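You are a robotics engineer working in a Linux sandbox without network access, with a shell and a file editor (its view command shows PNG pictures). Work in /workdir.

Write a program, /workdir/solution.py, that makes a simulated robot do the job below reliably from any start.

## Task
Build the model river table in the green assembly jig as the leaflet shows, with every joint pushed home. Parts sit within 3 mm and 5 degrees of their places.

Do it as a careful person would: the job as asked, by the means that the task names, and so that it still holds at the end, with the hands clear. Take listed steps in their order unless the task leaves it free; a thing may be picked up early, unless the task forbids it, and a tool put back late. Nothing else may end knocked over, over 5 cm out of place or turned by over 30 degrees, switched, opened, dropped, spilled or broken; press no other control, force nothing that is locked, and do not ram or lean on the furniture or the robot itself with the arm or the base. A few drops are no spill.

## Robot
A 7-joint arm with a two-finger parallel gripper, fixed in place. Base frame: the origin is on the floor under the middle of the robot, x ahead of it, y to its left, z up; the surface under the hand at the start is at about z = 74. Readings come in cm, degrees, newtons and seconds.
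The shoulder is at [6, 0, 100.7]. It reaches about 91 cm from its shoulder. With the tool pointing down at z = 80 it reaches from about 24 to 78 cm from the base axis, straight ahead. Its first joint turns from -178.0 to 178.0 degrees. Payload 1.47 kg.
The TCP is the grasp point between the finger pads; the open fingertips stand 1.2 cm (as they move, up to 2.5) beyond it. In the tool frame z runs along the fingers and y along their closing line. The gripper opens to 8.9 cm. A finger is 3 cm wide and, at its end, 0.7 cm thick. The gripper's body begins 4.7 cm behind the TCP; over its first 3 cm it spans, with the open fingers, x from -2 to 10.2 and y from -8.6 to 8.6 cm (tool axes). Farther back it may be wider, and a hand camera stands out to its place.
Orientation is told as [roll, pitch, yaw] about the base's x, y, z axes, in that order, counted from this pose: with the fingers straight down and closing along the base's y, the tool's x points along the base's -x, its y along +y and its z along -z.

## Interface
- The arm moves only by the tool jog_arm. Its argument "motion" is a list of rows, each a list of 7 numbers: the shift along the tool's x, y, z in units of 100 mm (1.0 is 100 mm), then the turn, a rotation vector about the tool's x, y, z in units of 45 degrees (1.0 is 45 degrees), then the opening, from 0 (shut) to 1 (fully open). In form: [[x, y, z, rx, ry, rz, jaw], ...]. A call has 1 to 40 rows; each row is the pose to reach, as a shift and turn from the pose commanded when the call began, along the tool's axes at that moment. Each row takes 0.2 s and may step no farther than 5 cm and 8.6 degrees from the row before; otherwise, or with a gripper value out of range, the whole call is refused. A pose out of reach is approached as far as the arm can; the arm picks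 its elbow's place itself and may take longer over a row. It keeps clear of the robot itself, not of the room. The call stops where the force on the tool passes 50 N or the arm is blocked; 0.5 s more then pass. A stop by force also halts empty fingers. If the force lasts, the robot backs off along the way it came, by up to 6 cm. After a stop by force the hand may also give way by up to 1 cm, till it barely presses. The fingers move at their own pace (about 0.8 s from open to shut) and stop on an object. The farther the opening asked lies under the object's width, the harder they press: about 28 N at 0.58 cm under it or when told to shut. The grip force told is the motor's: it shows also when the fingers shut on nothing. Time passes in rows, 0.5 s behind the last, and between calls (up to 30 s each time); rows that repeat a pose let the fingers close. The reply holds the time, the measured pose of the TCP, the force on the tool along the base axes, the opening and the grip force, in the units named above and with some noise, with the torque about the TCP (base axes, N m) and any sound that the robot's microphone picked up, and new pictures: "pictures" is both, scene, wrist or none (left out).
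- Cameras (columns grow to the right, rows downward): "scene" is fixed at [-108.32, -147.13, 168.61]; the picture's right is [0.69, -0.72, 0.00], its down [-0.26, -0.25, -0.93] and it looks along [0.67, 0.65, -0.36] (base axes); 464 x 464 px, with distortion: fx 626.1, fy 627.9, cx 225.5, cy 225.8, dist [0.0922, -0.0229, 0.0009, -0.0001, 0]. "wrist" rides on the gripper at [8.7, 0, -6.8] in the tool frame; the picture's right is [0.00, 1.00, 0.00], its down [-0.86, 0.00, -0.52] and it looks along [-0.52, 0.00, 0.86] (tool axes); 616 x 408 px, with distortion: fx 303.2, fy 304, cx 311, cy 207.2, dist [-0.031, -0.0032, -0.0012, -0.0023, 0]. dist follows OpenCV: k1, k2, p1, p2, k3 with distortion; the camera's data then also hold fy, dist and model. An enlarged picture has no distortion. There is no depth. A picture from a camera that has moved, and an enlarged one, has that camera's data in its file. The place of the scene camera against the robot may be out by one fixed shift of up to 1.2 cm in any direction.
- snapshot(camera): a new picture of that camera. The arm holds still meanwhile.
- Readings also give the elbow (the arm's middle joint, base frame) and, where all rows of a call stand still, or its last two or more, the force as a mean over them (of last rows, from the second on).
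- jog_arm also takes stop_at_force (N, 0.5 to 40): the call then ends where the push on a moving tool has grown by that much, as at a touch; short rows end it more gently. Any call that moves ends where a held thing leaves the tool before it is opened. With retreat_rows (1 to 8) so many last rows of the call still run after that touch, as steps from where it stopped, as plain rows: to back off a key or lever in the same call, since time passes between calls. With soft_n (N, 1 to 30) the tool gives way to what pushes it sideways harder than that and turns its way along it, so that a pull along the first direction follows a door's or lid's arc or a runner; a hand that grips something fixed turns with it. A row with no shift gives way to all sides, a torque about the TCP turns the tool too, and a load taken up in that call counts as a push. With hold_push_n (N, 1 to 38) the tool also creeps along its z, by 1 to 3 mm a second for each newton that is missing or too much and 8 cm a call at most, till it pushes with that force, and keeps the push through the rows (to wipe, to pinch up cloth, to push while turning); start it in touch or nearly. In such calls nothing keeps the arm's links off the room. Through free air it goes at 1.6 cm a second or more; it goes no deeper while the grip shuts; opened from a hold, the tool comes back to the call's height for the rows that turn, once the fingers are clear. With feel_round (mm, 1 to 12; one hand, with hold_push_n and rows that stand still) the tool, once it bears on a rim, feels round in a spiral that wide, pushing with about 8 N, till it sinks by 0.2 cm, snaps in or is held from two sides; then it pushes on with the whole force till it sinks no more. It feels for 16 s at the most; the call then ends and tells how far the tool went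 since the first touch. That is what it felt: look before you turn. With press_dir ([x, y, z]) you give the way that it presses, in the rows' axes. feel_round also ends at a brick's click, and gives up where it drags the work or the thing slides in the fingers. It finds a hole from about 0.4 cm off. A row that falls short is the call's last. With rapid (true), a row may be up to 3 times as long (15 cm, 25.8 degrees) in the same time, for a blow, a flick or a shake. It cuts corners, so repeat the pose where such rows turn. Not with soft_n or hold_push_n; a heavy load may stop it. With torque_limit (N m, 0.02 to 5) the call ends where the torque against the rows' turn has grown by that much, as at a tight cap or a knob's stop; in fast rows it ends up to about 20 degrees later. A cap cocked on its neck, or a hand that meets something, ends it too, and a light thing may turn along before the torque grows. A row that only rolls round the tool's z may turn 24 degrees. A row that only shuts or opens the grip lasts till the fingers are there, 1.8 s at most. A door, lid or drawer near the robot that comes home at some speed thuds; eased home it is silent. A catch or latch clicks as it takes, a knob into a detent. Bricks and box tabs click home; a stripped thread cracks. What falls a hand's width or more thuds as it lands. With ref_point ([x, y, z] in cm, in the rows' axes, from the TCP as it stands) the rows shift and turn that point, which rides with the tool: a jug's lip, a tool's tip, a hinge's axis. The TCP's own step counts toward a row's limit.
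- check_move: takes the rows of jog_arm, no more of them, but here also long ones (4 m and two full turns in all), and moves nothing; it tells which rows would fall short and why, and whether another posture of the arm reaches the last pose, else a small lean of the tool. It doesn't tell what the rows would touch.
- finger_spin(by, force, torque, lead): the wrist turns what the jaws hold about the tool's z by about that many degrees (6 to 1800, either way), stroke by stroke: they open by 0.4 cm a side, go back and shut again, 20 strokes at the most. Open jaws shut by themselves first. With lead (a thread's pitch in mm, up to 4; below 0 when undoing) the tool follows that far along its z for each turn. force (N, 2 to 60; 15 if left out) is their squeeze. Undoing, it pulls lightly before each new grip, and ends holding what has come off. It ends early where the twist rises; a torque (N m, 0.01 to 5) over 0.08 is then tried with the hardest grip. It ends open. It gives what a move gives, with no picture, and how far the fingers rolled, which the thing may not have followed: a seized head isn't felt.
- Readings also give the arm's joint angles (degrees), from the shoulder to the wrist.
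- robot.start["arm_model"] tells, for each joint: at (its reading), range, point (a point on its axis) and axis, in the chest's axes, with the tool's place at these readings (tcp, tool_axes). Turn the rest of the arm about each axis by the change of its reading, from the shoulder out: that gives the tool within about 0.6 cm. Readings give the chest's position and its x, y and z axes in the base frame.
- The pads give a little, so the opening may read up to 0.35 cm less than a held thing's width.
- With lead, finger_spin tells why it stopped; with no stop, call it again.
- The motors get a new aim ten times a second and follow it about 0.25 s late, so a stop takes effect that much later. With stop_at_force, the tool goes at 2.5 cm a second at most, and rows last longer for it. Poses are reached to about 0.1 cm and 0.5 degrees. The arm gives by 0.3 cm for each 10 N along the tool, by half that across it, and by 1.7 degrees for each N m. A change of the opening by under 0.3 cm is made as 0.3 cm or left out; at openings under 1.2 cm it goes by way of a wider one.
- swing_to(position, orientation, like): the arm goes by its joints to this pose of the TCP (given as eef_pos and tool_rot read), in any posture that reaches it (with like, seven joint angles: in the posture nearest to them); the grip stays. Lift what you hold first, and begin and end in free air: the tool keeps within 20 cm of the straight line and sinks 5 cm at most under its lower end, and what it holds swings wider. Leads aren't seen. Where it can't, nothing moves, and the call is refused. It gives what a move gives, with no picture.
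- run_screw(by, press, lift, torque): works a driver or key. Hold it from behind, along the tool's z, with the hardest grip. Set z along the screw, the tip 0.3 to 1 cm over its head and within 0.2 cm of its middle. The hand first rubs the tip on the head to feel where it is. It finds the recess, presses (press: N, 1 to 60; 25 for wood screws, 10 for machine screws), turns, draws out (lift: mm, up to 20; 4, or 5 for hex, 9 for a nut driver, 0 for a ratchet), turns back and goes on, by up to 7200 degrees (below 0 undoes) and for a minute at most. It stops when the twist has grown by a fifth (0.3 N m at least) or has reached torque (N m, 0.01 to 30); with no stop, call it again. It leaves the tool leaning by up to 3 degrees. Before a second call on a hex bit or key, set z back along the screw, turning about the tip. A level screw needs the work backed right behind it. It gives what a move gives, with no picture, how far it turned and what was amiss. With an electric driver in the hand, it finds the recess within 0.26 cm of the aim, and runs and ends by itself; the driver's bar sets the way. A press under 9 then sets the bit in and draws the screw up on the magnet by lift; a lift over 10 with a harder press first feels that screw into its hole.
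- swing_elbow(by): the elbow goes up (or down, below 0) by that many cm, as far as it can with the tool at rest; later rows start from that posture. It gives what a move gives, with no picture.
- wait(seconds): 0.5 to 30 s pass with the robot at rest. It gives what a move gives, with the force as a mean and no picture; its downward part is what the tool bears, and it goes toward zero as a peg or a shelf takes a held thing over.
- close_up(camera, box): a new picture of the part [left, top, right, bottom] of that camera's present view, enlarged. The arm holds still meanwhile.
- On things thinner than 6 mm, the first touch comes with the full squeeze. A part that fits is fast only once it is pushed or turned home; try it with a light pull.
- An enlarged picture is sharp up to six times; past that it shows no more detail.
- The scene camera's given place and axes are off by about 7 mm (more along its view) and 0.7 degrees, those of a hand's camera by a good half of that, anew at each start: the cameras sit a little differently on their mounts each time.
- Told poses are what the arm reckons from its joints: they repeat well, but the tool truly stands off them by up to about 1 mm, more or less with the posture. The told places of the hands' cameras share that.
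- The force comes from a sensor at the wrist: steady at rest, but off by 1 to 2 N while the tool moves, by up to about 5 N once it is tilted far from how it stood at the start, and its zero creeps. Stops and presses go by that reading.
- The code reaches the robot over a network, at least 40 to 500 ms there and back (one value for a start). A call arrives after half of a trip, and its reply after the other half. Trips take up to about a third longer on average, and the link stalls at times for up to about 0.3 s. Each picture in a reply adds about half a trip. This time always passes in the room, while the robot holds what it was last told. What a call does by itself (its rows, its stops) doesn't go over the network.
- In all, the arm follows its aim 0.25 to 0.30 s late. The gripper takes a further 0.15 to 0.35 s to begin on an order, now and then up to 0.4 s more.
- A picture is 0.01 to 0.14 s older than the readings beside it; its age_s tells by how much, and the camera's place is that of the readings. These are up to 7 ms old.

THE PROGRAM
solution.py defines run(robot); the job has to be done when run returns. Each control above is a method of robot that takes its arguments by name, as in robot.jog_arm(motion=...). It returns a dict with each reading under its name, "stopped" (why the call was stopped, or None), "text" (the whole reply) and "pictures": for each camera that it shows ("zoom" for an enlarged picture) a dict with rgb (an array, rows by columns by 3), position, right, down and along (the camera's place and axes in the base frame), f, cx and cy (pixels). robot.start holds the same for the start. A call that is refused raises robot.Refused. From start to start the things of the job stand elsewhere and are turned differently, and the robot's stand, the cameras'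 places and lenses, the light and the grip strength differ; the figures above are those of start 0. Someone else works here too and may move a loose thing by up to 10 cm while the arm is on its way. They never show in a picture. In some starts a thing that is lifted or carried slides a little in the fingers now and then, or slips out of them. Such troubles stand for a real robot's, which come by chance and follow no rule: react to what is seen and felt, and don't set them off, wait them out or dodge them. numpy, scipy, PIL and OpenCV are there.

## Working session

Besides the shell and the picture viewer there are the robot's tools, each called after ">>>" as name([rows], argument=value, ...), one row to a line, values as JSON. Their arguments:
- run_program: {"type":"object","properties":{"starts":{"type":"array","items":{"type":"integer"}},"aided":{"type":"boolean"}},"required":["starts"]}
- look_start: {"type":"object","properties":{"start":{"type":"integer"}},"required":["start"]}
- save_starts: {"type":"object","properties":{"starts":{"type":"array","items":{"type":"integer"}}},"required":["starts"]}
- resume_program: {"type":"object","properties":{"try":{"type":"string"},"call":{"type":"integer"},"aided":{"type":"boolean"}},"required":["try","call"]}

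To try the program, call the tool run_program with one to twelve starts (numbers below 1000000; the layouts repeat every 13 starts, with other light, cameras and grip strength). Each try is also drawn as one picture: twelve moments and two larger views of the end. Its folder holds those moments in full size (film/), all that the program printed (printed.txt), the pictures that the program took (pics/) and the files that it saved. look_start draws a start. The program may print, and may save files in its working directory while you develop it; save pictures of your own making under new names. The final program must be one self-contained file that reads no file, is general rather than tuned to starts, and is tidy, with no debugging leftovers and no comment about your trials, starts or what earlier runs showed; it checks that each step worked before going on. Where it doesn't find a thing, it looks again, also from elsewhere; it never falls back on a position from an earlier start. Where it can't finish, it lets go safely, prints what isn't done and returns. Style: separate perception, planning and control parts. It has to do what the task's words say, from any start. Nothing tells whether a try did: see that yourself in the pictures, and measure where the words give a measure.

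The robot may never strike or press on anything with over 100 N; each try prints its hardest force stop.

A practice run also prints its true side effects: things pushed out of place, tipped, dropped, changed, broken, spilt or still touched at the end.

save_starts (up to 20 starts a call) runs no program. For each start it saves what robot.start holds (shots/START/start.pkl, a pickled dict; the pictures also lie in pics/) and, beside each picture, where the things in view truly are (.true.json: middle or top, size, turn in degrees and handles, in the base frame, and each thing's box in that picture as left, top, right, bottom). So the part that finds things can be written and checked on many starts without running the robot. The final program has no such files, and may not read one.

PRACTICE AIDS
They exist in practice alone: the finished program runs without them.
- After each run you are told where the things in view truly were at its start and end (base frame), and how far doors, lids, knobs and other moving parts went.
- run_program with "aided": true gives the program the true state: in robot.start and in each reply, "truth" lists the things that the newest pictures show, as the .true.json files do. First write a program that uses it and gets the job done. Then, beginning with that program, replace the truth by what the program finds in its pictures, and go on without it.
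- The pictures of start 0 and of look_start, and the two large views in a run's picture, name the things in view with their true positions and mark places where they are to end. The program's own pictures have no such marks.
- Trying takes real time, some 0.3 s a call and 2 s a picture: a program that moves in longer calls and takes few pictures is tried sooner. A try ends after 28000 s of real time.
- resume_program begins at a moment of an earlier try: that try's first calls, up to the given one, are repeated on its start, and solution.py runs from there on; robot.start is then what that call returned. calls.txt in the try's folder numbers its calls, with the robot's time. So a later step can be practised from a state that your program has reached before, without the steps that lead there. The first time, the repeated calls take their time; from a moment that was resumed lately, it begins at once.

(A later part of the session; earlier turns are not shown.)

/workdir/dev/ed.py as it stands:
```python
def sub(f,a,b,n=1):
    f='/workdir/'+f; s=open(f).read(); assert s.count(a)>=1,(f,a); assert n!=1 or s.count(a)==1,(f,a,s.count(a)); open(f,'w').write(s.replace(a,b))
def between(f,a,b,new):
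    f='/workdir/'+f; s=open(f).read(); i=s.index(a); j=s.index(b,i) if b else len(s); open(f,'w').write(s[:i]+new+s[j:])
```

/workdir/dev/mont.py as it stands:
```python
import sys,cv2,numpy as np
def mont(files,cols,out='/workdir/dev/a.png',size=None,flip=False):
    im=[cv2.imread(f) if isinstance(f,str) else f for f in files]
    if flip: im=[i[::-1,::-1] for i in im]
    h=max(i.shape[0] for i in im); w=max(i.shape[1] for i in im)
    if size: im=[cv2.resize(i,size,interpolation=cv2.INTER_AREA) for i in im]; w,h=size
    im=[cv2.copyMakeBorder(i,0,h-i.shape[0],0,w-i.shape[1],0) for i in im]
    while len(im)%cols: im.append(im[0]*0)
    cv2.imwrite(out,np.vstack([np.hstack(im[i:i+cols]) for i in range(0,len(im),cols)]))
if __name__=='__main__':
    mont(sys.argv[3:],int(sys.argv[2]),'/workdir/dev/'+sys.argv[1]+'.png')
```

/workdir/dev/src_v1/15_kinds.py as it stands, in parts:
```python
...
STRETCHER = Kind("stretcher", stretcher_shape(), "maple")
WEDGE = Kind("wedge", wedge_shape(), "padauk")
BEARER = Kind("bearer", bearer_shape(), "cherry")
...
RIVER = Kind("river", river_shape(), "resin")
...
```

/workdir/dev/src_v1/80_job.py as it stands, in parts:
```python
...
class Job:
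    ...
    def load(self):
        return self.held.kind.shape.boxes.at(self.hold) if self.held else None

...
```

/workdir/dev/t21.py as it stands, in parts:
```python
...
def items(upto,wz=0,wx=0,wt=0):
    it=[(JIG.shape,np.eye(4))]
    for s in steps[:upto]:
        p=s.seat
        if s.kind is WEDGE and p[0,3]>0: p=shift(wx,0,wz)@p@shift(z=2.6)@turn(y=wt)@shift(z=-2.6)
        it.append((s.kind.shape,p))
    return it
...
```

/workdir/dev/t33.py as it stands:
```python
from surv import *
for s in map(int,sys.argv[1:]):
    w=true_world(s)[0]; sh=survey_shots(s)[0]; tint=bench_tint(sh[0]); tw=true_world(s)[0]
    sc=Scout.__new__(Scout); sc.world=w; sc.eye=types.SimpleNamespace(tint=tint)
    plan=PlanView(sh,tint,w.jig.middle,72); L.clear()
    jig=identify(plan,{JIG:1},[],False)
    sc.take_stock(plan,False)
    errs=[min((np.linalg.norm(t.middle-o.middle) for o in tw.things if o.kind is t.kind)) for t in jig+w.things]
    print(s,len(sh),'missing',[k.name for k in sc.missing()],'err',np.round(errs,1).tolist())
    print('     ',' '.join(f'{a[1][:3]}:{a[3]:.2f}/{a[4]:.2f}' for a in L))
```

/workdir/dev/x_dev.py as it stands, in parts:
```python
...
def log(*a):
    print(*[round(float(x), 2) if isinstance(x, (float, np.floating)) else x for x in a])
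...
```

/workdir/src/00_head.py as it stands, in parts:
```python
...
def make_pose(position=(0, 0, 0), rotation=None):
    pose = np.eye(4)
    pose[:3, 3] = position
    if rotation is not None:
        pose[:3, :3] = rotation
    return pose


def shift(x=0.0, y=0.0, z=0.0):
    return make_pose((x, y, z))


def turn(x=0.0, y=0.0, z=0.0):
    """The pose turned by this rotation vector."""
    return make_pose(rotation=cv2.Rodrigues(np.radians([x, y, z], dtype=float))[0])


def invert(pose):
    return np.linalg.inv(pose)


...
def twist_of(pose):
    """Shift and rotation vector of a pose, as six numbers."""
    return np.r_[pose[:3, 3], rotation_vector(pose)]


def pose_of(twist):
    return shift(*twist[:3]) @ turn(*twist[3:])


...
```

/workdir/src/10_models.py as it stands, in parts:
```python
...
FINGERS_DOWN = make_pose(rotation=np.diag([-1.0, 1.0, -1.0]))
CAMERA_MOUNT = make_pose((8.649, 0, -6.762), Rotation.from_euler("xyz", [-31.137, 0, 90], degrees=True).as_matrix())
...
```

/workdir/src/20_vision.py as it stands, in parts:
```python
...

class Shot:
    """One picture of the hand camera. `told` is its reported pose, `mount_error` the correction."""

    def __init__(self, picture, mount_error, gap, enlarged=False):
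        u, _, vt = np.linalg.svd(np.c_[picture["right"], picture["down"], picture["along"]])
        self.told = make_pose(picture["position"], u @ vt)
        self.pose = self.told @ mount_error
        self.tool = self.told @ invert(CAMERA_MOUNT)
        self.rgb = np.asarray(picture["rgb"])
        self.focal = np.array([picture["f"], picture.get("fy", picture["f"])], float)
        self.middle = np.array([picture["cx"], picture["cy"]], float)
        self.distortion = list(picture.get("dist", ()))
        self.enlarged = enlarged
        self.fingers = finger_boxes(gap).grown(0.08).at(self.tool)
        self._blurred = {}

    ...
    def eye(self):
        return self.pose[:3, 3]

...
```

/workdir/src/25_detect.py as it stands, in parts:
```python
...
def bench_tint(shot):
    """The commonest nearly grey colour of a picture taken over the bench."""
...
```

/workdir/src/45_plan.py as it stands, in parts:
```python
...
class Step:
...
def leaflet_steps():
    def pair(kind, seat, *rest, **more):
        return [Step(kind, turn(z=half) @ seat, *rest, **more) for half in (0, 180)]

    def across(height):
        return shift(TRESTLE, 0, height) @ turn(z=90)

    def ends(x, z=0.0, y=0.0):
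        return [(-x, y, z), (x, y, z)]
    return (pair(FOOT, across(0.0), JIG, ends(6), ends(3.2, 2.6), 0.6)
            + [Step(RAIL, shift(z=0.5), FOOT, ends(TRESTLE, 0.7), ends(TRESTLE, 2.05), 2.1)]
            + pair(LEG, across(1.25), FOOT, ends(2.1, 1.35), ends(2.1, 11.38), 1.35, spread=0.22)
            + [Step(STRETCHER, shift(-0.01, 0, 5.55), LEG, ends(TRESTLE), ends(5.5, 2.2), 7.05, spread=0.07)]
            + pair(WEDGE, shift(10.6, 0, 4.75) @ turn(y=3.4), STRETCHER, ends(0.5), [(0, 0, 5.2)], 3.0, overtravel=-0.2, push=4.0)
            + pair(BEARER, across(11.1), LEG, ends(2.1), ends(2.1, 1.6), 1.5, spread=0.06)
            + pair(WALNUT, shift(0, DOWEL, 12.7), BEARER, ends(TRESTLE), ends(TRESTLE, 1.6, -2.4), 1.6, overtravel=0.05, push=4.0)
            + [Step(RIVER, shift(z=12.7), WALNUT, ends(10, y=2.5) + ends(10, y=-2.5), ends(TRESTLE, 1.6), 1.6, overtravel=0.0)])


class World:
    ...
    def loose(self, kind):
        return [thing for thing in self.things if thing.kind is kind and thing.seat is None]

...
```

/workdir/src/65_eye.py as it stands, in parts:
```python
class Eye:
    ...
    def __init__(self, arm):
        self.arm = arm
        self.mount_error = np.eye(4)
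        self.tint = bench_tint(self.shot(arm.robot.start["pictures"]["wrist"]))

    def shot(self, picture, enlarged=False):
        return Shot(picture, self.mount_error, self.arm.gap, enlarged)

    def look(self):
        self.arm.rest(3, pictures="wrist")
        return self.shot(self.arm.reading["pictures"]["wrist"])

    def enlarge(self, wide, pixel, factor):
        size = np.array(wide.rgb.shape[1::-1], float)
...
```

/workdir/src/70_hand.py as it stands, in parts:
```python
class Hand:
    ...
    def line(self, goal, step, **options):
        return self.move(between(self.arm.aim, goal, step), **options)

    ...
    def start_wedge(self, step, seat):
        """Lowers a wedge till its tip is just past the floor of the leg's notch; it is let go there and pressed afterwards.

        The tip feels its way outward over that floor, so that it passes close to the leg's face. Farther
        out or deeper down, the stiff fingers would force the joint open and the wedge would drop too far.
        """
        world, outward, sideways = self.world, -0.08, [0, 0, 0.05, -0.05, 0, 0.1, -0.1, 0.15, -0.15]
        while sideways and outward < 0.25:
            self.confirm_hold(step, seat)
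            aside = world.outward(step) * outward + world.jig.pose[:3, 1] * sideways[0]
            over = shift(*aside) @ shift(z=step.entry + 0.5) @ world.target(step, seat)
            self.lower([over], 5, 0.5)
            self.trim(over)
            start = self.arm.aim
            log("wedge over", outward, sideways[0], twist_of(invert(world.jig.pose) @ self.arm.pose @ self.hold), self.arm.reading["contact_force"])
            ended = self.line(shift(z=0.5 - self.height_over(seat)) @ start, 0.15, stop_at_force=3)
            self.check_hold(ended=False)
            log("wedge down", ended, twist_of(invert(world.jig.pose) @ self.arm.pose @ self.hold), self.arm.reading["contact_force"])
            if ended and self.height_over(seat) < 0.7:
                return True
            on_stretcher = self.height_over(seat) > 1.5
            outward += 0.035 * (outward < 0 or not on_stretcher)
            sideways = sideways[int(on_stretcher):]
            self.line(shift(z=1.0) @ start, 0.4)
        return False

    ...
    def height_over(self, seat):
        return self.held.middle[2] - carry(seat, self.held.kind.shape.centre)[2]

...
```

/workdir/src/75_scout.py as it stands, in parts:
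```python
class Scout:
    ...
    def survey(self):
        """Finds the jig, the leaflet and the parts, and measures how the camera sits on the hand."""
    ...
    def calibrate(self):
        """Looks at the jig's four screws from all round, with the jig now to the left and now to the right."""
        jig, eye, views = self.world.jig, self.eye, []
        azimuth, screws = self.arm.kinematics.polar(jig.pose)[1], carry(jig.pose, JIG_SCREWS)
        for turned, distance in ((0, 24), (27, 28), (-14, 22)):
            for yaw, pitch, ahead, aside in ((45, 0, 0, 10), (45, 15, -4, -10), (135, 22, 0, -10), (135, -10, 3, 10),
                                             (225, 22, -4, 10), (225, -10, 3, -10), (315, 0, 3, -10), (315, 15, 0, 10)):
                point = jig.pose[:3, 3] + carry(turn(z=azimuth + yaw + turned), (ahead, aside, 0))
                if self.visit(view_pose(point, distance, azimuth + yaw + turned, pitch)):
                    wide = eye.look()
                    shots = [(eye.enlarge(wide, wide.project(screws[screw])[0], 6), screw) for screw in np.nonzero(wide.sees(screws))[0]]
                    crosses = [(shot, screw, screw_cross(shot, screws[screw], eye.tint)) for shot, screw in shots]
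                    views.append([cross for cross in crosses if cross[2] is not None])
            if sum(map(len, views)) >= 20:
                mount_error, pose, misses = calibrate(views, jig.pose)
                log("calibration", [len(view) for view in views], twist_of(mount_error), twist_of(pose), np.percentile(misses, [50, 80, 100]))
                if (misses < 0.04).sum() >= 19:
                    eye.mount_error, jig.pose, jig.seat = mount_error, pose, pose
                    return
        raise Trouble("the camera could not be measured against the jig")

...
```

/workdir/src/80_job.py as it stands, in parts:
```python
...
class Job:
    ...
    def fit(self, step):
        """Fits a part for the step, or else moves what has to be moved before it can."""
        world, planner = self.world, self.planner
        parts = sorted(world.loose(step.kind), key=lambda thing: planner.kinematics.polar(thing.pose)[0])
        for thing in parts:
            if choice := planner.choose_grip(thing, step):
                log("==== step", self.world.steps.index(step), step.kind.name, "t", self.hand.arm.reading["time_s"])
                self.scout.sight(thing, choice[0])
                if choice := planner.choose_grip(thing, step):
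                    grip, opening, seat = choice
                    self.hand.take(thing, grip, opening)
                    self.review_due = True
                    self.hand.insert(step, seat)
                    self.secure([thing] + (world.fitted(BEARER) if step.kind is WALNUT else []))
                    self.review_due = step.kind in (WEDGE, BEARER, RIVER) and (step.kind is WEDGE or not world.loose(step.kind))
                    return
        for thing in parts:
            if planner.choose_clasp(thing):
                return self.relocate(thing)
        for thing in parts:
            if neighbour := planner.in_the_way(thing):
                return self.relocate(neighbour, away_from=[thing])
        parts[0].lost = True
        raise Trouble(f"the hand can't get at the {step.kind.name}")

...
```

```bash
cd /workdir/dev && cat > t40.py <<'E'
from lib import *
import json
for s in sorted(int(x) for x in os.listdir('/workdir/shots')):
    st=pickle.load(open(f'/workdir/shots/{s}/start.pkl','rb'))
    p=st['pictures']['wrist']
    sh=Shot(p,np.eye(4),8.88)
    pose=make_pose(st['eef_pos'],Rotation.from_euler('xyz',st['tool_rot'],degrees=True).as_matrix())@FINGERS_DOWN
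    tr=json.load(open(f'/workdir/shots/{s}/pics/000_scene.true.json'))
    tr=tr if isinstance(tr,list) else tr.get('things',tr)
    foot=[t for t in tr if 'foot' in t['name'] and 'rail' not in t['name']][:1]
    print(s,s%13,twist_of(invert(pose)@sh.tool).round(2),p['rgb'].shape[:2],p['f'],p['cx'],p['cy'],np.array(p['dist'])[:1],st['eef_pos'],st['chest position'],st['finger_gap'],[t.get('middle') for t in foot],p['rgb'].mean((0,1)).round())
E
python3 t40.py
cat > t41.py <<'E'
from lib import *
for s in (0,5,11):
    d=pickle.load(open(glob.glob(f'/workdir/runs/010_start{s}/survey.pkl')[0],'rb'))
    T=[]
    for r in d['views']:
        pose=make_pose(r['eef_pos'],Rotation.from_euler('xyz',r['tool_rot'],degrees=True).as_matrix())@FINGERS_DOWN
        T.append(twist_of(invert(pose)@Shot(r['pictures']['wrist'],np.eye(4),8.88).tool))
    print(len(T),np.mean(T,0),np.std(T,0)); print(r['eef_pos'],r['tool_rot'],{k:v for k,v in r['pictures']['wrist'].items() if k!='rgb'})
E
python3 t41.py
```

```text
0 0 [ 0.   -0.04  0.04  0.11  0.02 -0.03] (408, 616) 303.2 311.0 207.2 [-0.031] [44.72, -29.16, 99.4] [0.01, -0.02, 100.7] 8.88 [None] [125. 114. 101.]
1 1 [ 0.01  0.03  0.02 -0.02 -0.   -0.06] (408, 616) 303.2 311.0 207.2 [-0.031] [36.51, -28.43, 108.57] [-0.01, 0.01, 100.7] 8.88 [None] [109. 107. 101.]
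2 2 [ 0.02  0.03 -0.01 -0.09 -0.01 -0.07] (408, 616) 303.2 311.0 207.2 [-0.031] [46.07, -4.54, 98.53] [0.02, 0.01, 100.69] 8.87 [None] [109.  98.  89.]
3 3 [-0.02 -0.01 -0.02 -0.06  0.01 -0.03] (408, 616) 303.2 311.0 207.2 [-0.031] [27.13, 45.2, 108.35] [-0.01, -0.0, 100.71] 8.88 [None] [122. 113. 104.]
4 4 [ 0.   -0.01  0.   -0.04 -0.07  0.04] (408, 616) 303.2 311.0 207.2 [-0.031] [36.75, 34.11, 104.32] [0.0, -0.0, 100.7] 8.87 [None] [125. 115. 101.]
5 5 [ 0.01  0.01 -0.01 -0.07  0.05 -0.03] (408, 616) 303.2 311.0 207.2 [-0.031] [24.31, 40.14, 103.65] [0.0, 0.0, 100.7] 8.88 [None] [118. 111.  97.]
6 6 [-0.01  0.01  0.01 -0.04 -0.07  0.03] (408, 616) 303.2 311.0 207.2 [-0.031] [30.19, 27.3, 99.27] [-0.0, -0.0, 100.71] 8.88 [None] [130. 121. 114.]
7 7 [-0.03  0.02 -0.03  0.08  0.08  0.02] (408, 616) 303.2 311.0 207.2 [-0.031] [41.61, -20.26, 103.73] [0.0, 0.03, 100.7] 8.89 [None] [121. 115. 114.]
8 8 [ 0.01  0.01 -0.    0.03  0.05  0.04] (408, 616) 303.2 311.0 207.2 [-0.031] [36.67, 13.82, 108.76] [-0.03, -0.01, 100.7] 8.87 [None] [103.  97.  87.]
9 9 [-0.   -0.03  0.01  0.03 -0.03  0.15] (408, 616) 303.2 311.0 207.2 [-0.031] [40.16, 5.8, 108.32] [-0.01, 0.0, 100.71] 8.89 [None] [132. 127. 117.]
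10 10 [ 0.01 -0.01  0.    0.01  0.07 -0.05] (408, 616) 303.2 311.0 207.2 [-0.031] [43.08, 14.29, 103.32] [-0.0, 0.0, 100.7] 8.89 [None] [120. 112.  99.]
11 11 [-0.02 -0.01  0.01  0.02  0.   -0.01] (408, 616) 303.2 311.0 207.2 [-0.031] [44.17, -13.82, 102.53] [0.03, 0.02, 100.69] 8.89 [None] [138. 126. 109.]
12 12 [ 0.02 -0.01 -0.02 -0.04 -0.09 -0.05] (408, 616) 303.2 311.0 207.2 [-0.031] [38.43, -7.82, 108.57] [0.01, 0.02, 100.7] 8.88 [None] [128. 115. 103.]
13 0 [-0.    0.01 -0.    0.08  0.05 -0.09] (408, 616) 303.2 311.0 207.2 [-0.031] [42.52, 32.29, 101.18] [-0.0, 0.01, 100.7] 8.87 [None] [110. 104.  99.]
14 1 [-0.01  0.04 -0.01 -0.13 -0.01 -0.03] (408, 616) 303.2 311.0 207.2 [-0.031] [38.26, -28.68, 99.66] [0.0, 0.01, 100.71] 8.88 [None] [102.  93.  84.]
15 2 [-0.01 -0.03  0.    0.08  0.03 -0.08] (408, 616) 303.2 311.0 207.2 [-0.031] [39.56, 12.67, 105.32] [0.01, -0.0, 100.69] 8.89 [None] [113. 100.  88.]
16 3 [-0.   -0.03 -0.   -0.01 -0.11  0.03] (408, 616) 303.2 311.0 207.2 [-0.031] [21.34, 35.9, 104.63] [-0.0, -0.0, 100.7] 8.88 [None] [114. 106.  99.]
17 4 [ 0.11 -0.01  0.08 -0.05 -0.04  0.  ] (408, 616) 303.2 311.0 207.2 [-0.031] [42.49, 29.31, 108.83] [-0.01, -0.01, 100.71] 8.87 [None] [129. 115. 100.]
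18 5 [ 0.01 -0.03  0.07 -0.03  0.05  0.06] (408, 616) 303.2 311.0 207.2 [-0.031] [45.53, 8.01, 99.04] [0.0, 0.01, 100.69] 8.88 [None] [125. 124. 118.]
19 6 [-0.2   0.03  0.35 -0.02  0.03 -0.  ] (408, 616) 303.2 311.0 207.2 [-0.031] [42.94, 8.93, 101.13] [0.0, -0.01, 100.7] 8.88 [None] [116. 109.  99.]
20 7 [ 0.04  0.03 -0.    0.11  0.05 -0.03] (408, 616) 303.2 311.0 207.2 [-0.031] [43.66, -30.76, 103.32] [0.02, 0.01, 100.71] 8.87 [None] [102.  95.  85.]
21 8 [-0.01  0.01  0.05 -0.07  0.08 -0.03] (408, 616) 303.2 311.0 207.2 [-0.031] [-2.87, 38.5, 108.23] [-0.01, -0.01, 100.7] 8.88 [None] [106.  99.  96.]
22 9 [ 0.05  0.03  0.01 -0.04  0.04 -0.06] (408, 616) 303.2 311.0 207.2 [-0.031] [37.62, 10.59, 106.48] [-0.01, -0.01, 100.69] 8.88 [None] [129. 120. 108.]
23 10 [-0.01 -0.02 -0.01 -0.03 -0.01  0.12] (408, 616) 303.2 311.0 207.2 [-0.031] [15.6, 44.99, 105.46] [0.0, 0.01, 100.72] 8.88 [None] [118. 109. 100.]
24 11 [ 0.03  0.01 -0.02  0.09 -0.01  0.07] (408, 616) 303.2 311.0 207.2 [-0.031] [38.08, -26.37, 107.38] [0.01, -0.01, 100.71] 8.88 [None] [137. 130. 120.]
25 12 [ 0.    0.03  0.05 -0.01  0.02 -0.03] (408, 616) 303.2 311.0 207.2 [-0.031] [37.38, 13.7, 102.94] [0.0, 0.01, 100.71] 8.89 [None] [116. 114. 112.]
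26 0 [-0.02 -0.01  0.02 -0.09 -0.01 -0.01] (408, 616) 303.2 311.0 207.2 [-0.031] [40.02, 22.06, 103.94] [-0.01, 0.0, 100.69] 8.88 [None] [114. 110. 102.]
27 1 [-0.03 -0.03 -0.02 -0.07 -0.09  0.18] (408, 616) 303.2 311.0 207.2 [-0.031] [45.66, 27.71, 102.02] [0.01, 0.01, 100.71] 8.88 [None] [119. 111. 102.]
28 2 [0.03 0.02 0.01 0.08 0.09 0.04] (408, 616) 303.2 311.0 207.2 [-0.031] [36.88, 18.18, 108.2] [-0.0, -0.02, 100.68] 8.87 [None] [111. 102.  92.]
29 3 [ 0.06 -0.02  0.05 -0.02  0.11  0.02] (408, 616) 303.2 311.0 207.2 [-0.031] [46.2, 5.11, 107.92] [-0.01, 0.02, 100.69] 8.88 [None] [122. 113. 101.]
30 4 [-0.02 -0.04  0.02  0.09  0.03  0.03] (408, 616) 303.2 311.0 207.2 [-0.031] [11.42, 48.3, 108.47] [-0.0, 0.0, 100.7] 8.88 [None] [99. 97. 95.]
101 10 [0.1  0.02 0.04 0.08 0.02 0.02] (408, 616) 303.2 311.0 207.2 [-0.031] [44.63, 29.37, 104.23] [0.01, -0.01, 100.72] 8.88 [None] [122. 114. 101.]
257 10 [ 0.03 -0.01  0.03 -0.   -0.01 -0.02] (408, 616) 303.2 311.0 207.2 [-0.031] [43.94, 25.79, 99.68] [0.01, 0.02, 100.71] 8.89 [None] [133. 122. 114.]
1003 2 [-0.01 -0.02  0.    0.05  0.01  0.07] (408, 616) 303.2 311.0 207.2 [-0.031] [38.1, 37.42, 107.28] [-0.01, -0.0, 100.7] 8.88 [None] [108. 102.  94.]
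4096 1 [-0.   -0.01  0.01  0.06  0.07  0.06] (408, 616) 303.2 311.0 207.2 [-0.031] [40.75, 16.19, 105.68] [-0.01, 0.0, 100.71] 8.89 [None] [89. 84. 78.]
31337 7 [-0.02 -0.02  0.02  0.04 -0.05  0.12] (408, 616) 303.2 311.0 207.2 [-0.031] [45.35, 9.22, 107.34] [0.0, 0.02, 100.7] 8.87 [None] [106.  97.  88.]
77777 11 [ 0.   -0.01  0.03  0.09 -0.01 -0.05] (408, 616) 303.2 311.0 207.2 [-0.031] [42.19, -18.97, 105.19] [-0.0, 0.0, 100.71] 8.88 [None] [134. 130. 117.]
123456 8 [ 0.01 -0.    0.01 -0.08  0.03 -0.06] (408, 616) 303.2 311.0 207.2 [-0.031] [8.01, 49.08, 107.25] [-0.01, 0.03, 100.68] 8.87 [None] [113. 106. 100.]
500001 8 [ 0.03 -0.01  0.   -0.01  0.01 -0.04] (408, 616) 303.2 311.0 207.2 [-0.031] [30.1, 37.73, 99.12] [0.01, -0.0, 100.7] 8.88 [None] [104. 101.  93.]
876543 5 [-0.01 -0.01  0.02  0.12 -0.   -0.02] (408, 616) 303.2 311.0 207.2 [-0.031] [33.54, 15.11, 105.46] [-0.0, 0.01, 100.71] 8.88 [None] [125. 108.  92.]
999999 0 [ 0.03 -0.03  0.02  0.01  0.04 -0.03] (408, 616) 303.2 311.0 207.2 [-0.031] [47.67, -24.12, 100.06] [-0.0, 0.01, 100.69] 8.88 [None] [113. 103.  93.]
9 [-0.019  0.003 -0.019  0.05  -0.064  0.015] [0.023 0.028 0.02  0.081 0.071 0.03 ]
[25.73, 51.8, 115.23] [-0.1, 15.1, -14.1] {'position': array([ 19.36,  53.4 , 124.03]), 'right': array([ 0.243,  0.97 , -0.004]), 'down': array([ 0.933, -0.233,  0.275]), 'along': array([ 0.266, -0.07 , -0.962]), 'f': 303.2, 'cx': 311.0, 'cy': 207.2, 'fy': 304.0, 'dist': array([-0.031, -0.003, -0.001, -0.002,  0.   ]), 'model': 'radial', 'age_s': 0.041}
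9 [ 0.008 -0.011  0.009 -0.018  0.067 -0.041] [0.016 0.015 0.017 0.061 0.04  0.018]
[-15.78, 50.91, 115.25] [-0.2, 15.0, 30.0] {'position': array([-21.52,  47.61, 124.05]), 'right': array([-0.501,  0.865, -0.001]), 'down': array([0.831, 0.482, 0.278]), 'along': array([ 0.241,  0.138, -0.961]), 'f': 303.2, 'cx': 311.0, 'cy': 207.2, 'fy': 304.0, 'dist': array([-0.031, -0.003, -0.001, -0.002,  0.   ]), 'model': 'radial', 'age_s': 0.042}
9 [ 0.014  0.004  0.002  0.022 -0.017 -0.03 ] [0.009 0.018 0.012 0.033 0.026 0.022]
[25.68, 51.76, 115.23] [0.0, 14.9, -13.9] {'position': array([ 19.25,  53.39, 124.01]), 'right': array([ 0.24 ,  0.971, -0.001]), 'down': array([ 0.932, -0.23 ,  0.28 ]), 'along': array([ 0.271, -0.068, -0.96 ]), 'f': 303.2, 'cx': 311.0, 'cy': 207.2, 'fy': 304.0, 'dist': array([-0.031, -0.003, -0.001, -0.002,  0.   ]), 'model': 'radial', 'age_s': 0.036}
```

```bash
cd /workdir && grep -n 'CAMERA_MOUNT\|Shot(' src/*.py dev/lib.py dev/plansim.py dev/dropsim.py dev/surv.py dev/t33.py | cut -c1-170; cat dev/ed.py
```

```text
src/10_models.py:213:CAMERA_MOUNT = make_pose((8.649, 0, -6.762), Rotation.from_euler("xyz", [-31.137, 0, 90], degrees=True).as_matrix())
src/20_vision.py:12:        self.tool = self.told @ invert(CAMERA_MOUNT)
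src/30_locate.py:231:                local = carry(invert(shot.tool @ pose_of(slip) @ CAMERA_MOUNT @ mount_error), screws[screw])
src/45_plan.py:325:    seen = carry(attitude @ CAMERA_MOUNT, distance * unit(np.array([0, -0.08, 1])))
src/45_plan.py:437:                views.append((in_sight((pose @ CAMERA_MOUNT)[:3, 3], points, occluders).sum(), facing, pose))
src/65_eye.py:10:        return Shot(picture, self.mount_error, self.arm.gap, enlarged)
dev/lib.py:8:def LS(n,ids,run='007_start11'): return [Shot(pk(f'/workdir/runs/{run}/{n}_{i}.pkl'),X11,8.88) for i in ids]
dev/lib.py:39:        out.append(Shot(r['pictures']['wrist'],X,r['finger_gap']))
dev/surv.py:8:        p=json.load(open(f)); p['rgb']=cv2.imread(f[:-5]+'.png')[...,::-1].copy(); out.append(Shot(p,np.eye(4),8.88))
def sub(f,a,b,n=1):
    f='/workdir/'+f; s=open(f).read(); assert s.count(a)>=1,(f,a); assert n!=1 or s.count(a)==1,(f,a,s.count(a)); open(f,'w').write(s.replace(a,b))
def between(f,a,b,new):
    f='/workdir/'+f; s=open(f).read(); i=s.index(a); j=s.index(b,i) if b else len(s); open(f,'w').write(s[:i]+new+s[j:])
```

```bash
cd /workdir/dev && python3 - <<'E'
from ed import *
between('src/20_vision.py','class Shot:','        self.rgb =','''def told_pose(picture):
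    u, _, vt = np.linalg.svd(np.c_[picture["right"], picture["down"], picture["along"]])
    return make_pose(picture["position"], u @ vt)


class Shot:
    """One picture of the hand camera. `told` is its reported pose, `mount` that on the tool, `mount_error` the correction."""

    def __init__(self, picture, mount_error, gap, mount=CAMERA_MOUNT, enlarged=False):
        self.told = told_pose(picture)
        self.pose = self.told @ mount_error
        self.tool = self.told @ invert(mount)
''')
sub('src/30_locate.py','invert(shot.tool @ pose_of(slip) @ CAMERA_MOUNT @ mount_error)','invert(shot.tool @ pose_of(slip) @ invert(shot.tool) @ shot.told @ mount_error)')
between('src/65_eye.py','        self.mount_error = np.eye(4)','    def look(','''        self.mount_error = np.eye(4)
        self.mount_readings = []    # how far the camera's told place on the tool lies from the usual one
        self.tint = bench_tint(self.shot(arm.robot.start["pictures"]["wrist"]))

    def shot(self, picture, enlarged=False):
        if not enlarged:
            self.mount_readings.append(twist_of(invert(self.arm.pose @ CAMERA_MOUNT) @ told_pose(picture)))
        mount = CAMERA_MOUNT @ pose_of(np.median(self.mount_readings, axis=0))
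        return Shot(picture, self.mount_error, self.arm.gap, mount, enlarged)

''')
sub('src/75_scout.py','''log("calibration", [len(view) for view in views],''','''log("calibration", np.median(eye.mount_readings, axis=0), [len(view) for view in views],''')
sub('src/45_plan.py','shift(10.6, 0, 4.75) @ turn(y=3.4), STRETCHER, ends(0.5), [(0, 0, 5.2)], 3.0, overtravel=-0.2','shift(10.6, 0, 4.65) @ turn(y=3.4), STRETCHER, ends(0.5), [(0, 0, 5.2)], 3.1, overtravel=-0.15')
sub('src/70_hand.py','self.line(shift(z=0.5 - self.height_over(seat)) @ start','self.line(shift(z=0.6 - self.height_over(seat)) @ start')
sub('src/70_hand.py','if ended and self.height_over(seat) < 0.7:','if ended and self.height_over(seat) < 0.8:')
sub('src/80_job.py','self.review_due = step.kind in (WEDGE, BEARER, RIVER) and (step.kind is WEDGE or not world.loose(step.kind))','self.review_due = step.kind in (STRETCHER, WEDGE, RIVER) or (step.kind is BEARER and not world.loose(BEARER))')
E
cd .. && dev/mk.sh
```

```text
2385 solution.py
2372:RESUME = None
```

>>> run_program(starts=[19,18,16])

```text
start 19: the program ran to its end; ended at 1736 s after 1114 calls; force stops 0; side effects: none; picture: runs/033_start19/film.png
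truly, at the start (base frame, cm): table foot middle [44.8, 23.1, 75.3], turned -61.0 degrees; table leg middle [62.3, 29.4, 80.5], turned -36.0 degrees; tusk wedge middle [70.7, 23.4, 77.4], turned -36.0 degrees; top bearer middle [49.2, 5.6, 75.6], turned -35.0 degrees; walnut top half middle [18.2, 48.5, 74.8], turned 43.0 degrees; table foot middle [52.5, 21.7, 75.3], turned -41.0 degrees; table leg middle [66.4, 26.5, 80.5], turned -36.0 degrees; tusk wedge middle [74.2, 20.9, 77.4], turned -36.0 degrees; top bearer middle [56.9, 0.5, 75.6], turned 125.0 degrees; walnut top half middle [5.5, 66.6, 74.8], turned 43.0 degrees; foot rail middle [30.2, 32.6, 75.0], turned -38.0 degrees; slotted stretcher middle [29.4, 22.3, 75.1], turned 143.0 degrees; resin river middle [10.2, 58.1, 74.8], turned 45.0 degrees; slotted block middle [68.4, 25.1, 75.0], turned -36.0 degrees
truly, at the end (base frame, cm): table foot middle [43.9, 35.0, 76.2], turned -45.0 degrees; table leg middle [43.9, 35.0, 81.9], turned -45.0 degrees; tusk wedge middle [44.7, 34.2, 82.1], turned 135.0 degrees; top bearer middle [43.9, 35.0, 87.6], turned 135.0 degrees; walnut top half middle [40.2, 44.8, 88.4], turned -45.0 degrees; table foot middle [30.5, 48.5, 76.2], turned 135.0 degrees; table leg middle [30.4, 48.5, 81.9], turned 135.0 degrees; tusk wedge middle [29.6, 49.3, 82.2], turned -45.0 degrees; top bearer middle [30.5, 48.5, 87.6], turned -45.0 degrees; walnut top half middle [34.2, 38.7, 88.4], turned 135.0 degrees; foot rail middle [37.2, 41.8, 76.4], turned 135.0 degrees; slotted stretcher middle [37.2, 41.7, 81.6], turned -45.0 degrees; resin river middle [37.1, 41.8, 88.4], turned 135.0 degrees
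0.04  0.07  0.17] 0.91 0.74
hover (0, 0) [ 0.04  0.01 -0.03 -0.05 -0.15  0.  ]
down -0.02 [ 0.03 -0.05  0.03 -0.05 -0.25  0.06] [0.1, -0.4, 0.5]
lean 0.0 [0.16 0.68] [0.42 0.23 0.57 0.07 0.04]
[k87] inspect walnut half [-0.06 -0.04 -0.01  1.36  0.11  0.08] 0.51 0.37 528.75 0.01
[k88] inspect bearer [-0.09  0.01 -0.03  0.47  0.66  0.07] 0.6 0.41 120.8 0.01
[k89] inspect bearer [-0.13 -0.    0.01  0.82 -0.33  0.75] 0.59 0.31 116.8 0.01
[c965]
==== step 12 river t 1472.7
[k90] sight river [ 0.09 -0.06 -0.13  0.01  0.03 -0.08] 0.82 0.66
at grip river 0.0 5.86 True [-0.04 -0.05  0.04  0.02 -0.03 -0.03] 0.94 0.82 [ 0.15 -0.03 -0.08  0.84  0.39  0.01]
shut 4.29 4.26 27.4 [0.0, -0.8, 2.0]
[k91] hold [-0.03 -0.05  0.01 -0.02  0.05  0.06] 0.77 0.51
[k92] hold [-0.01  0.01  0.02 -0.05  0.1   0.02] 0.79 0.63
hover (0, 0) [-0.01 -0.04  0.02 -0.02  0.08  0.17]
down -0.0 [ 0.02 -0.02 -0.   -0.02  0.08  0.17] [0.0, -0.1, -0.3]
[k93] inspect river [-0.21 -0.   -0.06 -0.84  0.19 -0.42] 0.93 0.8 133.25 0.02
[c1024]
[k94] inspect foot [-0.03  0.03 -0.01 -0.1  -0.19  0.13] 0.66 0.4 83.4 0.02
[k95] inspect foot [-0.1  -0.    0.01 -0.37 -0.18  0.07] 0.63 0.43 106.2 0.01
[k96] inspect foot rail [-0.04 -0.   -0.03 -0.5  -0.12  0.16] 0.61 0.42 101.8 0.01
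doubt leg [-0.01 -0.   -0.03 -0.11 -0.06  1.02] 0.93 0.84 17.2 [0.04 0.05 0.15 0.87 0.8  0.34]
[k97] inspect leg [ 0.05 -0.01  0.09  0.28  0.28  0.31] 0.64 0.39 108.4 0.02
doubt leg [-0.04  0.06  0.03  0.54  0.02 -1.05] 0.91 0.8 16.4 [0.04 0.06 0.15 0.99 0.81 0.51]
[k98] inspect leg [ 0.1  -0.02 -0.16  0.13 -0.03  0.2 ] 0.74 0.49 102.6 0.02
[k99] inspect stretcher [-0.04 -0.01  0.01 -0.16 -0.17  0.12] 0.94 0.65 34.4 0.02
doubt wedge [ 0.13  0.08 -0.07  0.6   0.91  1.36] 0.0 0.0 0.0 [0.15 0.15 0.15 1.5  1.5  1.5 ]
[k100] inspect wedge [-0.12  0.03  0.01 -1.62 -0.82  2.  ] 0.61 0.33 27.0 0.02
doubt wedge [0.02 0.01 0.01 0.96 1.12 0.35] 0.0 0.0 0.0 [0.15 0.15 0.15 1.5  1.5  1.5 ]
[k101] inspect wedge [ 0.12 -0.1   0.01  1.02  1.01  0.95] 0.71 0.51 22.7 0.03
[k102] inspect bearer [-0.13 -0.05 -0.08 -0.16  0.65  0.19] 0.64 0.29 43.6 0.02
[k103] inspect bearer [ 0.02  0.02  0.04  1.06 -0.24  0.18] 0.53 0.24 38.2 0.05
[k104] inspect walnut half [-0.11 -0.07 -0.02 -0.08  0.25 -0.02] 0.77 0.49 242.75 0.01
[k105] inspect walnut half [-0.11 -0.02 -0.03 -0.28 -0.02  0.14] 0.68 0.52 292.25 0.01
[k106] inspect river [-0.26  0.04  0.    0.29  0.13 -0.46] 0.8 0.52 177.5 0.02
[c1111]
The table is built, and every part was seen in its seat.
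cpu 250

start 18: the program ran to its end; ended at 2002 s after 1240 calls; force stops 0; side effects: none; picture: runs/033_start18/film.png
truly, at the start (base frame, cm): table foot middle [53.7, 10.9, 75.3], turned -124.0 degrees; table leg middle [69.2, 27.2, 80.5], turned -46.0 degrees; tusk wedge middle [76.4, 19.8, 77.4], turned -46.0 degrees; top bearer middle [60.6, 14.1, 75.6], turned 44.0 degrees; walnut top half middle [29.1, 44.6, 74.8], turned 47.0 degrees; table foot middle [84.8, 34.9, 75.3], turned -123.0 degrees; table leg middle [72.7, 23.6, 80.5], turned -46.0 degrees; tusk wedge middle [79.4, 16.7, 77.4], turned -46.0 degrees; top bearer middle [62.9, -0.4, 75.6], turned -119.0 degrees; walnut top half middle [20.7, 70.8, 74.8], turned -141.0 degrees; foot rail middle [42.9, 28.6, 75.0], turned -42.0 degrees; slotted stretcher middle [34.5, 23.0, 75.1], turned 147.0 degrees; resin river middle [30.2, 63.7, 74.8], turned 43.0 degrees; slotted block middle [74.4, 21.8, 75.0], turned -46.0 degrees
truly, at the end (base frame, cm): table foot middle [54.5, 31.4, 76.2], turned -45.0 degrees; table leg middle [54.5, 31.5, 81.9], turned -45.0 degrees; tusk wedge middle [55.4, 30.7, 82.1], turned 135.0 degrees; top bearer middle [54.5, 31.4, 87.6], turned 135.0 degrees; walnut top half middle [50.7, 41.2, 88.4], turned -45.0 degrees; table foot middle [41.0, 44.9, 76.2], turned -45.0 degrees; table leg middle [41.1, 44.9, 81.9], turned 135.0 degrees; top bearer middle [41.1, 44.9, 87.6], turned -45.0 degrees; walnut top half middle [44.8, 35.1, 88.4], turned 135.0 degrees; foot rail middle [47.8, 38.2, 76.4], turned -45.0 degrees; slotted stretcher middle [47.8, 38.2, 81.6], turned 135.0 degrees; resin river middle [47.8, 38.1, 88.4], turned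 -45.0 degrees
13 -0.07  0.04] [0.5, -0.6, -0.7]
lean 0.0 [ 0.25 -0.45] [0.57 0.37 0.44 0.04 0.03]
[k99] inspect walnut half [-0.03 -0.07 -0.08  0.16  0.04 -0.21] 0.64 0.5 535.25 0.01
[k100] inspect bearer [-0.02 -0.02 -0.07  0.26  0.7  -0.44] 0.65 0.48 125.0 0.01
[k101] inspect bearer [-0.05  0.02 -0.05 -0.52 -0.77 -0.75] 0.65 0.41 95.0 0.01
[c1083]
==== step 12 river t 1731.9
[k102] sight river [ 0.07 -0.02 -0.07  0.   -0.02  0.06] 0.86 0.77
at grip river 0.0 5.86 True [ 0.   -0.01  0.   -0.2  -0.12  0.25] 0.93 0.67 [-0.01 -0.03 -0.1  -0.69 -0.23  0.11]
shut 4.28 4.26 28.6 [0.3, -0.6, 1.0]
[k103] hold [ 0.   -0.02  0.03 -0.04  0.07 -0.25] 0.85 0.72
[k104] hold [-0.02  0.01  0.02 -0.05  0.05  0.04] 0.92 0.8
hover (0, 0) [-0.05 -0.01  0.   -0.26 -0.08  0.01]
down -0.02 [ 0.01  0.04 -0.02 -0.26 -0.08  0.01] [0.3, -0.4, -1.7]
[k105] inspect river [-0.04 -0.09 -0.08 -0.26  0.12 -0.59] 0.92 0.84 128.5 0.01
[c1136]
[k106] inspect foot [-0.   -0.01 -0.06 -0.43  0.02  0.27] 0.8 0.6 62.8 0.03
[k107] inspect foot [-0.06  0.   -0.04 -0.06 -0.09  0.28] 0.69 0.52 67.8 0.03
[k108] inspect foot rail [-0.04 -0.05 -0.09  0.41  0.18  0.22] 0.59 0.41 78.2 0.02
doubt leg [-0.01 -0.08 -0.03 -0.32 -0.33 -0.13] 0.96 0.91 9.0 [0.06 0.08 0.15 1.14 1.   1.04]
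[k109] inspect leg [ 0.06  0.02 -0.03 -0.02  0.1   0.7 ] 0.67 0.36 94.0 0.02
doubt leg [-0.05  0.03 -0.01  0.24  0.2  -0.04] 0.94 0.84 9.4 [0.06 0.08 0.15 1.1  1.01 1.06]
[k110] inspect leg [ 0.03 -0.01 -0.07  0.67 -0.01  0.03] 0.8 0.59 104.6 0.02
[k111] inspect stretcher [-0.01 -0.02 -0.03  0.15 -0.11  0.08] 0.94 0.73 40.8 0.02
doubt wedge [-0.05  0.12 -0.07  0.51  1.04  0.07] 0.0 0.0 0.0 [0.15 0.15 0.15 1.5  1.5  1.5 ]
[k112] inspect wedge [-0.1   0.06 -0.13 -1.02 -0.95 -0.59] 0.84 0.75 24.6 0.03
doubt wedge [-0.15  0.07  0.01  0.68  1.82  1.26] 0.0 0.0 0.0 [0.15 0.15 0.15 1.5  1.5  1.5 ]
[k113] inspect wedge [ 0.19  0.07 -0.05  0.53  1.68  0.72] 0.93 0.59 21.4 0.03
doubt bearer [ 0.02 -0.03 -0.09 -0.16  0.   -0.22] 0.62 0.44 23.0 [0.02 0.09 0.06 1.05 0.68 0.88]
[k114] inspect bearer [-0.03 -0.06 -0.05 -0.7   0.46  0.36] 0.65 0.3 42.0 0.02
[k115] inspect bearer [-0.01 -0.01 -0.07  0.06 -1.06 -0.02] 0.69 0.54 37.6 0.05
[k116] inspect walnut half [-0.07 -0.15 -0.04 -0.57  0.12 -0.63] 0.69 0.59 237.5 0.01
[k117] inspect walnut half [-0.07 -0.07 -0.06 -0.04 -0.02 -0.2 ] 0.69 0.56 307.5 0.01
[k118] inspect river [ 0.   -0.1  -0.08 -0.11  0.12 -0.7 ] 0.78 0.58 201.75 0.01
[c1237]
The table is built, and every part was seen in its seat.
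cpu 359

start 16: the program ran to its end; ended at 937 s after 570 calls; force stops 0; side effects: none; picture: runs/033_start16/film.png
truly, at the start (base frame, cm): table foot middle [59.3, 19.5, 75.3], turned -41.0 degrees; table leg middle [67.5, 18.6, 80.5], turned -42.0 degrees; tusk wedge middle [75.2, 11.7, 77.4], turned -42.0 degrees; top bearer middle [70.7, -1.4, 75.6], turned 32.0 degrees; walnut top half middle [33.5, 41.2, 74.8], turned -135.0 degrees; table foot middle [31.4, 17.8, 75.3], turned 83.0 degrees; table leg middle [71.2, 15.2, 80.5], turned -42.0 degrees; tusk wedge middle [78.5, 8.8, 77.4], turned -42.0 degrees; top bearer middle [85.3, 1.2, 75.6], turned 125.0 degrees; walnut top half middle [19.0, 60.7, 74.8], turned 46.0 degrees; foot rail middle [43.6, 20.0, 75.0], turned 135.0 degrees; slotted stretcher middle [47.0, 4.0, 75.1], turned 146.0 degrees; resin river middle [27.0, 52.4, 74.8], turned 49.0 degrees
truly, at the end (base frame, cm): table foot middle [41.1, 37.8, 76.2], turned 135.0 degrees; table leg middle [54.6, 24.3, 81.9], turned -45.0 degrees; tusk wedge middle [75.2, 11.7, 77.4], turned -42.0 degrees; top bearer middle [70.7, -1.4, 75.6], turned 32.0 degrees; walnut top half middle [31.0, 42.5, 74.8], turned -135.0 degrees; table foot middle [54.6, 24.4, 76.2], turned 135.0 degrees; table leg middle [58.1, 37.6, 75.4], turned 11.0 degrees; tusk wedge middle [78.5, 8.8, 77.4], turned -42.0 degrees; top bearer middle [85.3, 1.2, 75.6], turned 125.0 degrees; walnut top half middle [19.0, 60.7, 74.8], turned 46.0 degrees; foot rail middle [47.8, 31.1, 76.4], turned 135.0 degrees; slotted stretcher middle [47.0, 4.0, 75.1], turned 146.0 degrees; resin river middle [27.0, 52.4, 74.8], turned 49.0 degrees
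pped out of the fingers.
[c328]
loose walnut half 0.89 0.69 774.75 0.16
[k22] search leg 6 [np.float32(0.96)] [0.79 0.46 0.16 0.14 0.12 0.12 0.1  0.1 ]
[k23] found [ 57.79  37.93  75.32 -39.66  91.58 -87.91] [-0.17 -0.98  0.05] 0.8 0.73
[c378]
[k24] inspect foot [ 0.07 -0.01 -0.01 -0.   -0.05 -0.  ] 0.8 0.65 190.6 0.01
[k25] inspect foot [ 0.06  0.06 -0.04  0.09  0.04 -0.16] 0.77 0.63 313.2 0.01
[k26] inspect foot rail [ 0.02  0.04 -0.01  1.23 -0.03 -0.07] 0.72 0.62 346.8 0.01
[k27] inspect leg [ 0.1  -0.02  0.01 -0.02  0.06 -0.13] 0.68 0.55 385.0 0.01
[c406]
==== relocate leg t 615.0
[k28] sight leg [-0.   -0.07  0.   -0.24  0.07  0.01] 0.86 0.67
clasp 37.1 6.6 [ 0.19 -0.09 -0.98] [-0.35 -2.45  3.86]
at grip leg 37.1 6.6 True [ 0.03  0.03 -0.02  0.04  0.1  -0.09] 0.81 0.57 [ 0.01  0.06 -0.03  0.16  0.01 -0.11]
stopped: stopped in row 1: the held thing left the tool; the commanded pose is now the measured one 3.2 3.8 [0.1, 0.2, 0.5] 0.0
shut 0.0 5.6 21.5 [0.0, -0.1, -0.2]
Setback: the leg is not where it was.
[c424]
loose slotted block 0.87 0.74 244.5 0.13
[k29] search leg 6 [np.float32(0.96)] [0.76 0.53 0.27 0.13 0.13 0.11 0.11 0.11]
[k30] found [ 57.97  37.87  75.35 -39.83  91.49 -89.59] [-0.15 -0.99  0.06] 0.8 0.68
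[c477]
==== relocate leg t 758.8
[k31] sight leg [ 0.   -0.06 -0.05 -0.16  0.13  0.31] 0.89 0.72
clasp 37.63 6.6 [ 0.18 -0.1  -0.98] [-0.36 -2.49  2.29]
at grip leg 37.63 6.6 True [ 0.    0.01 -0.02  0.24  0.1  -0.12] 0.82 0.55 [ 0.05  0.03 -0.03  0.09 -0.1   0.01]
stopped: None 2.18 2.9 [12.6, 16.9, 8.3] 1.32
shut 1.32 5.6 27.2 [12.8, 16.7, 8.1]
stopped: None 2.23 2.8 [-0.2, -0.3, -0.4] 6.61
Setback: the leg is not where it was.
[c495]
loose slotted block 0.85 0.73 246.6 0.03
[k32] search leg 6 [np.float32(0.96)] [0.75 0.51 0.36 0.27 0.21 0.14 0.13 0.13]
[k33] found [58.07 37.67 75.36 81.94 37.15 51.4 ] [0.14 0.99 0.07] 0.74 0.61
[c547]
==== relocate leg t 893.0
[k34] sight leg [-0.01 -0.03  0.   -0.46  0.02 -0.21] 0.91 0.72
clasp 37.63 6.4 [ 0.17 -0.12 -0.98] [0.36 2.54 2.34]
at grip leg 37.63 6.4 True [-0.   -0.04 -0.03  0.01  0.   -0.05] 0.87 0.7 [ 0.02 -0.03 -0.    0.21  0.03  0.32]
stopped: None 2.37 2.95 [13.3, 17.7, 9.3] 1.32
shut 1.32 5.6 27.1 [13.5, 17.6, 9.3]
stopped: None 2.33 3.16 [-0.2, 0.0, 0.0] 6.44
Setback: the leg is not where it was.
[c566]
Not done: fitting a leg, fitting a stretcher, fitting a wedge, fitting a wedge, fitting a bearer, fitting a bearer, fitting a walnut half, fitting a walnut half, fitting a river
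cpu 160
```

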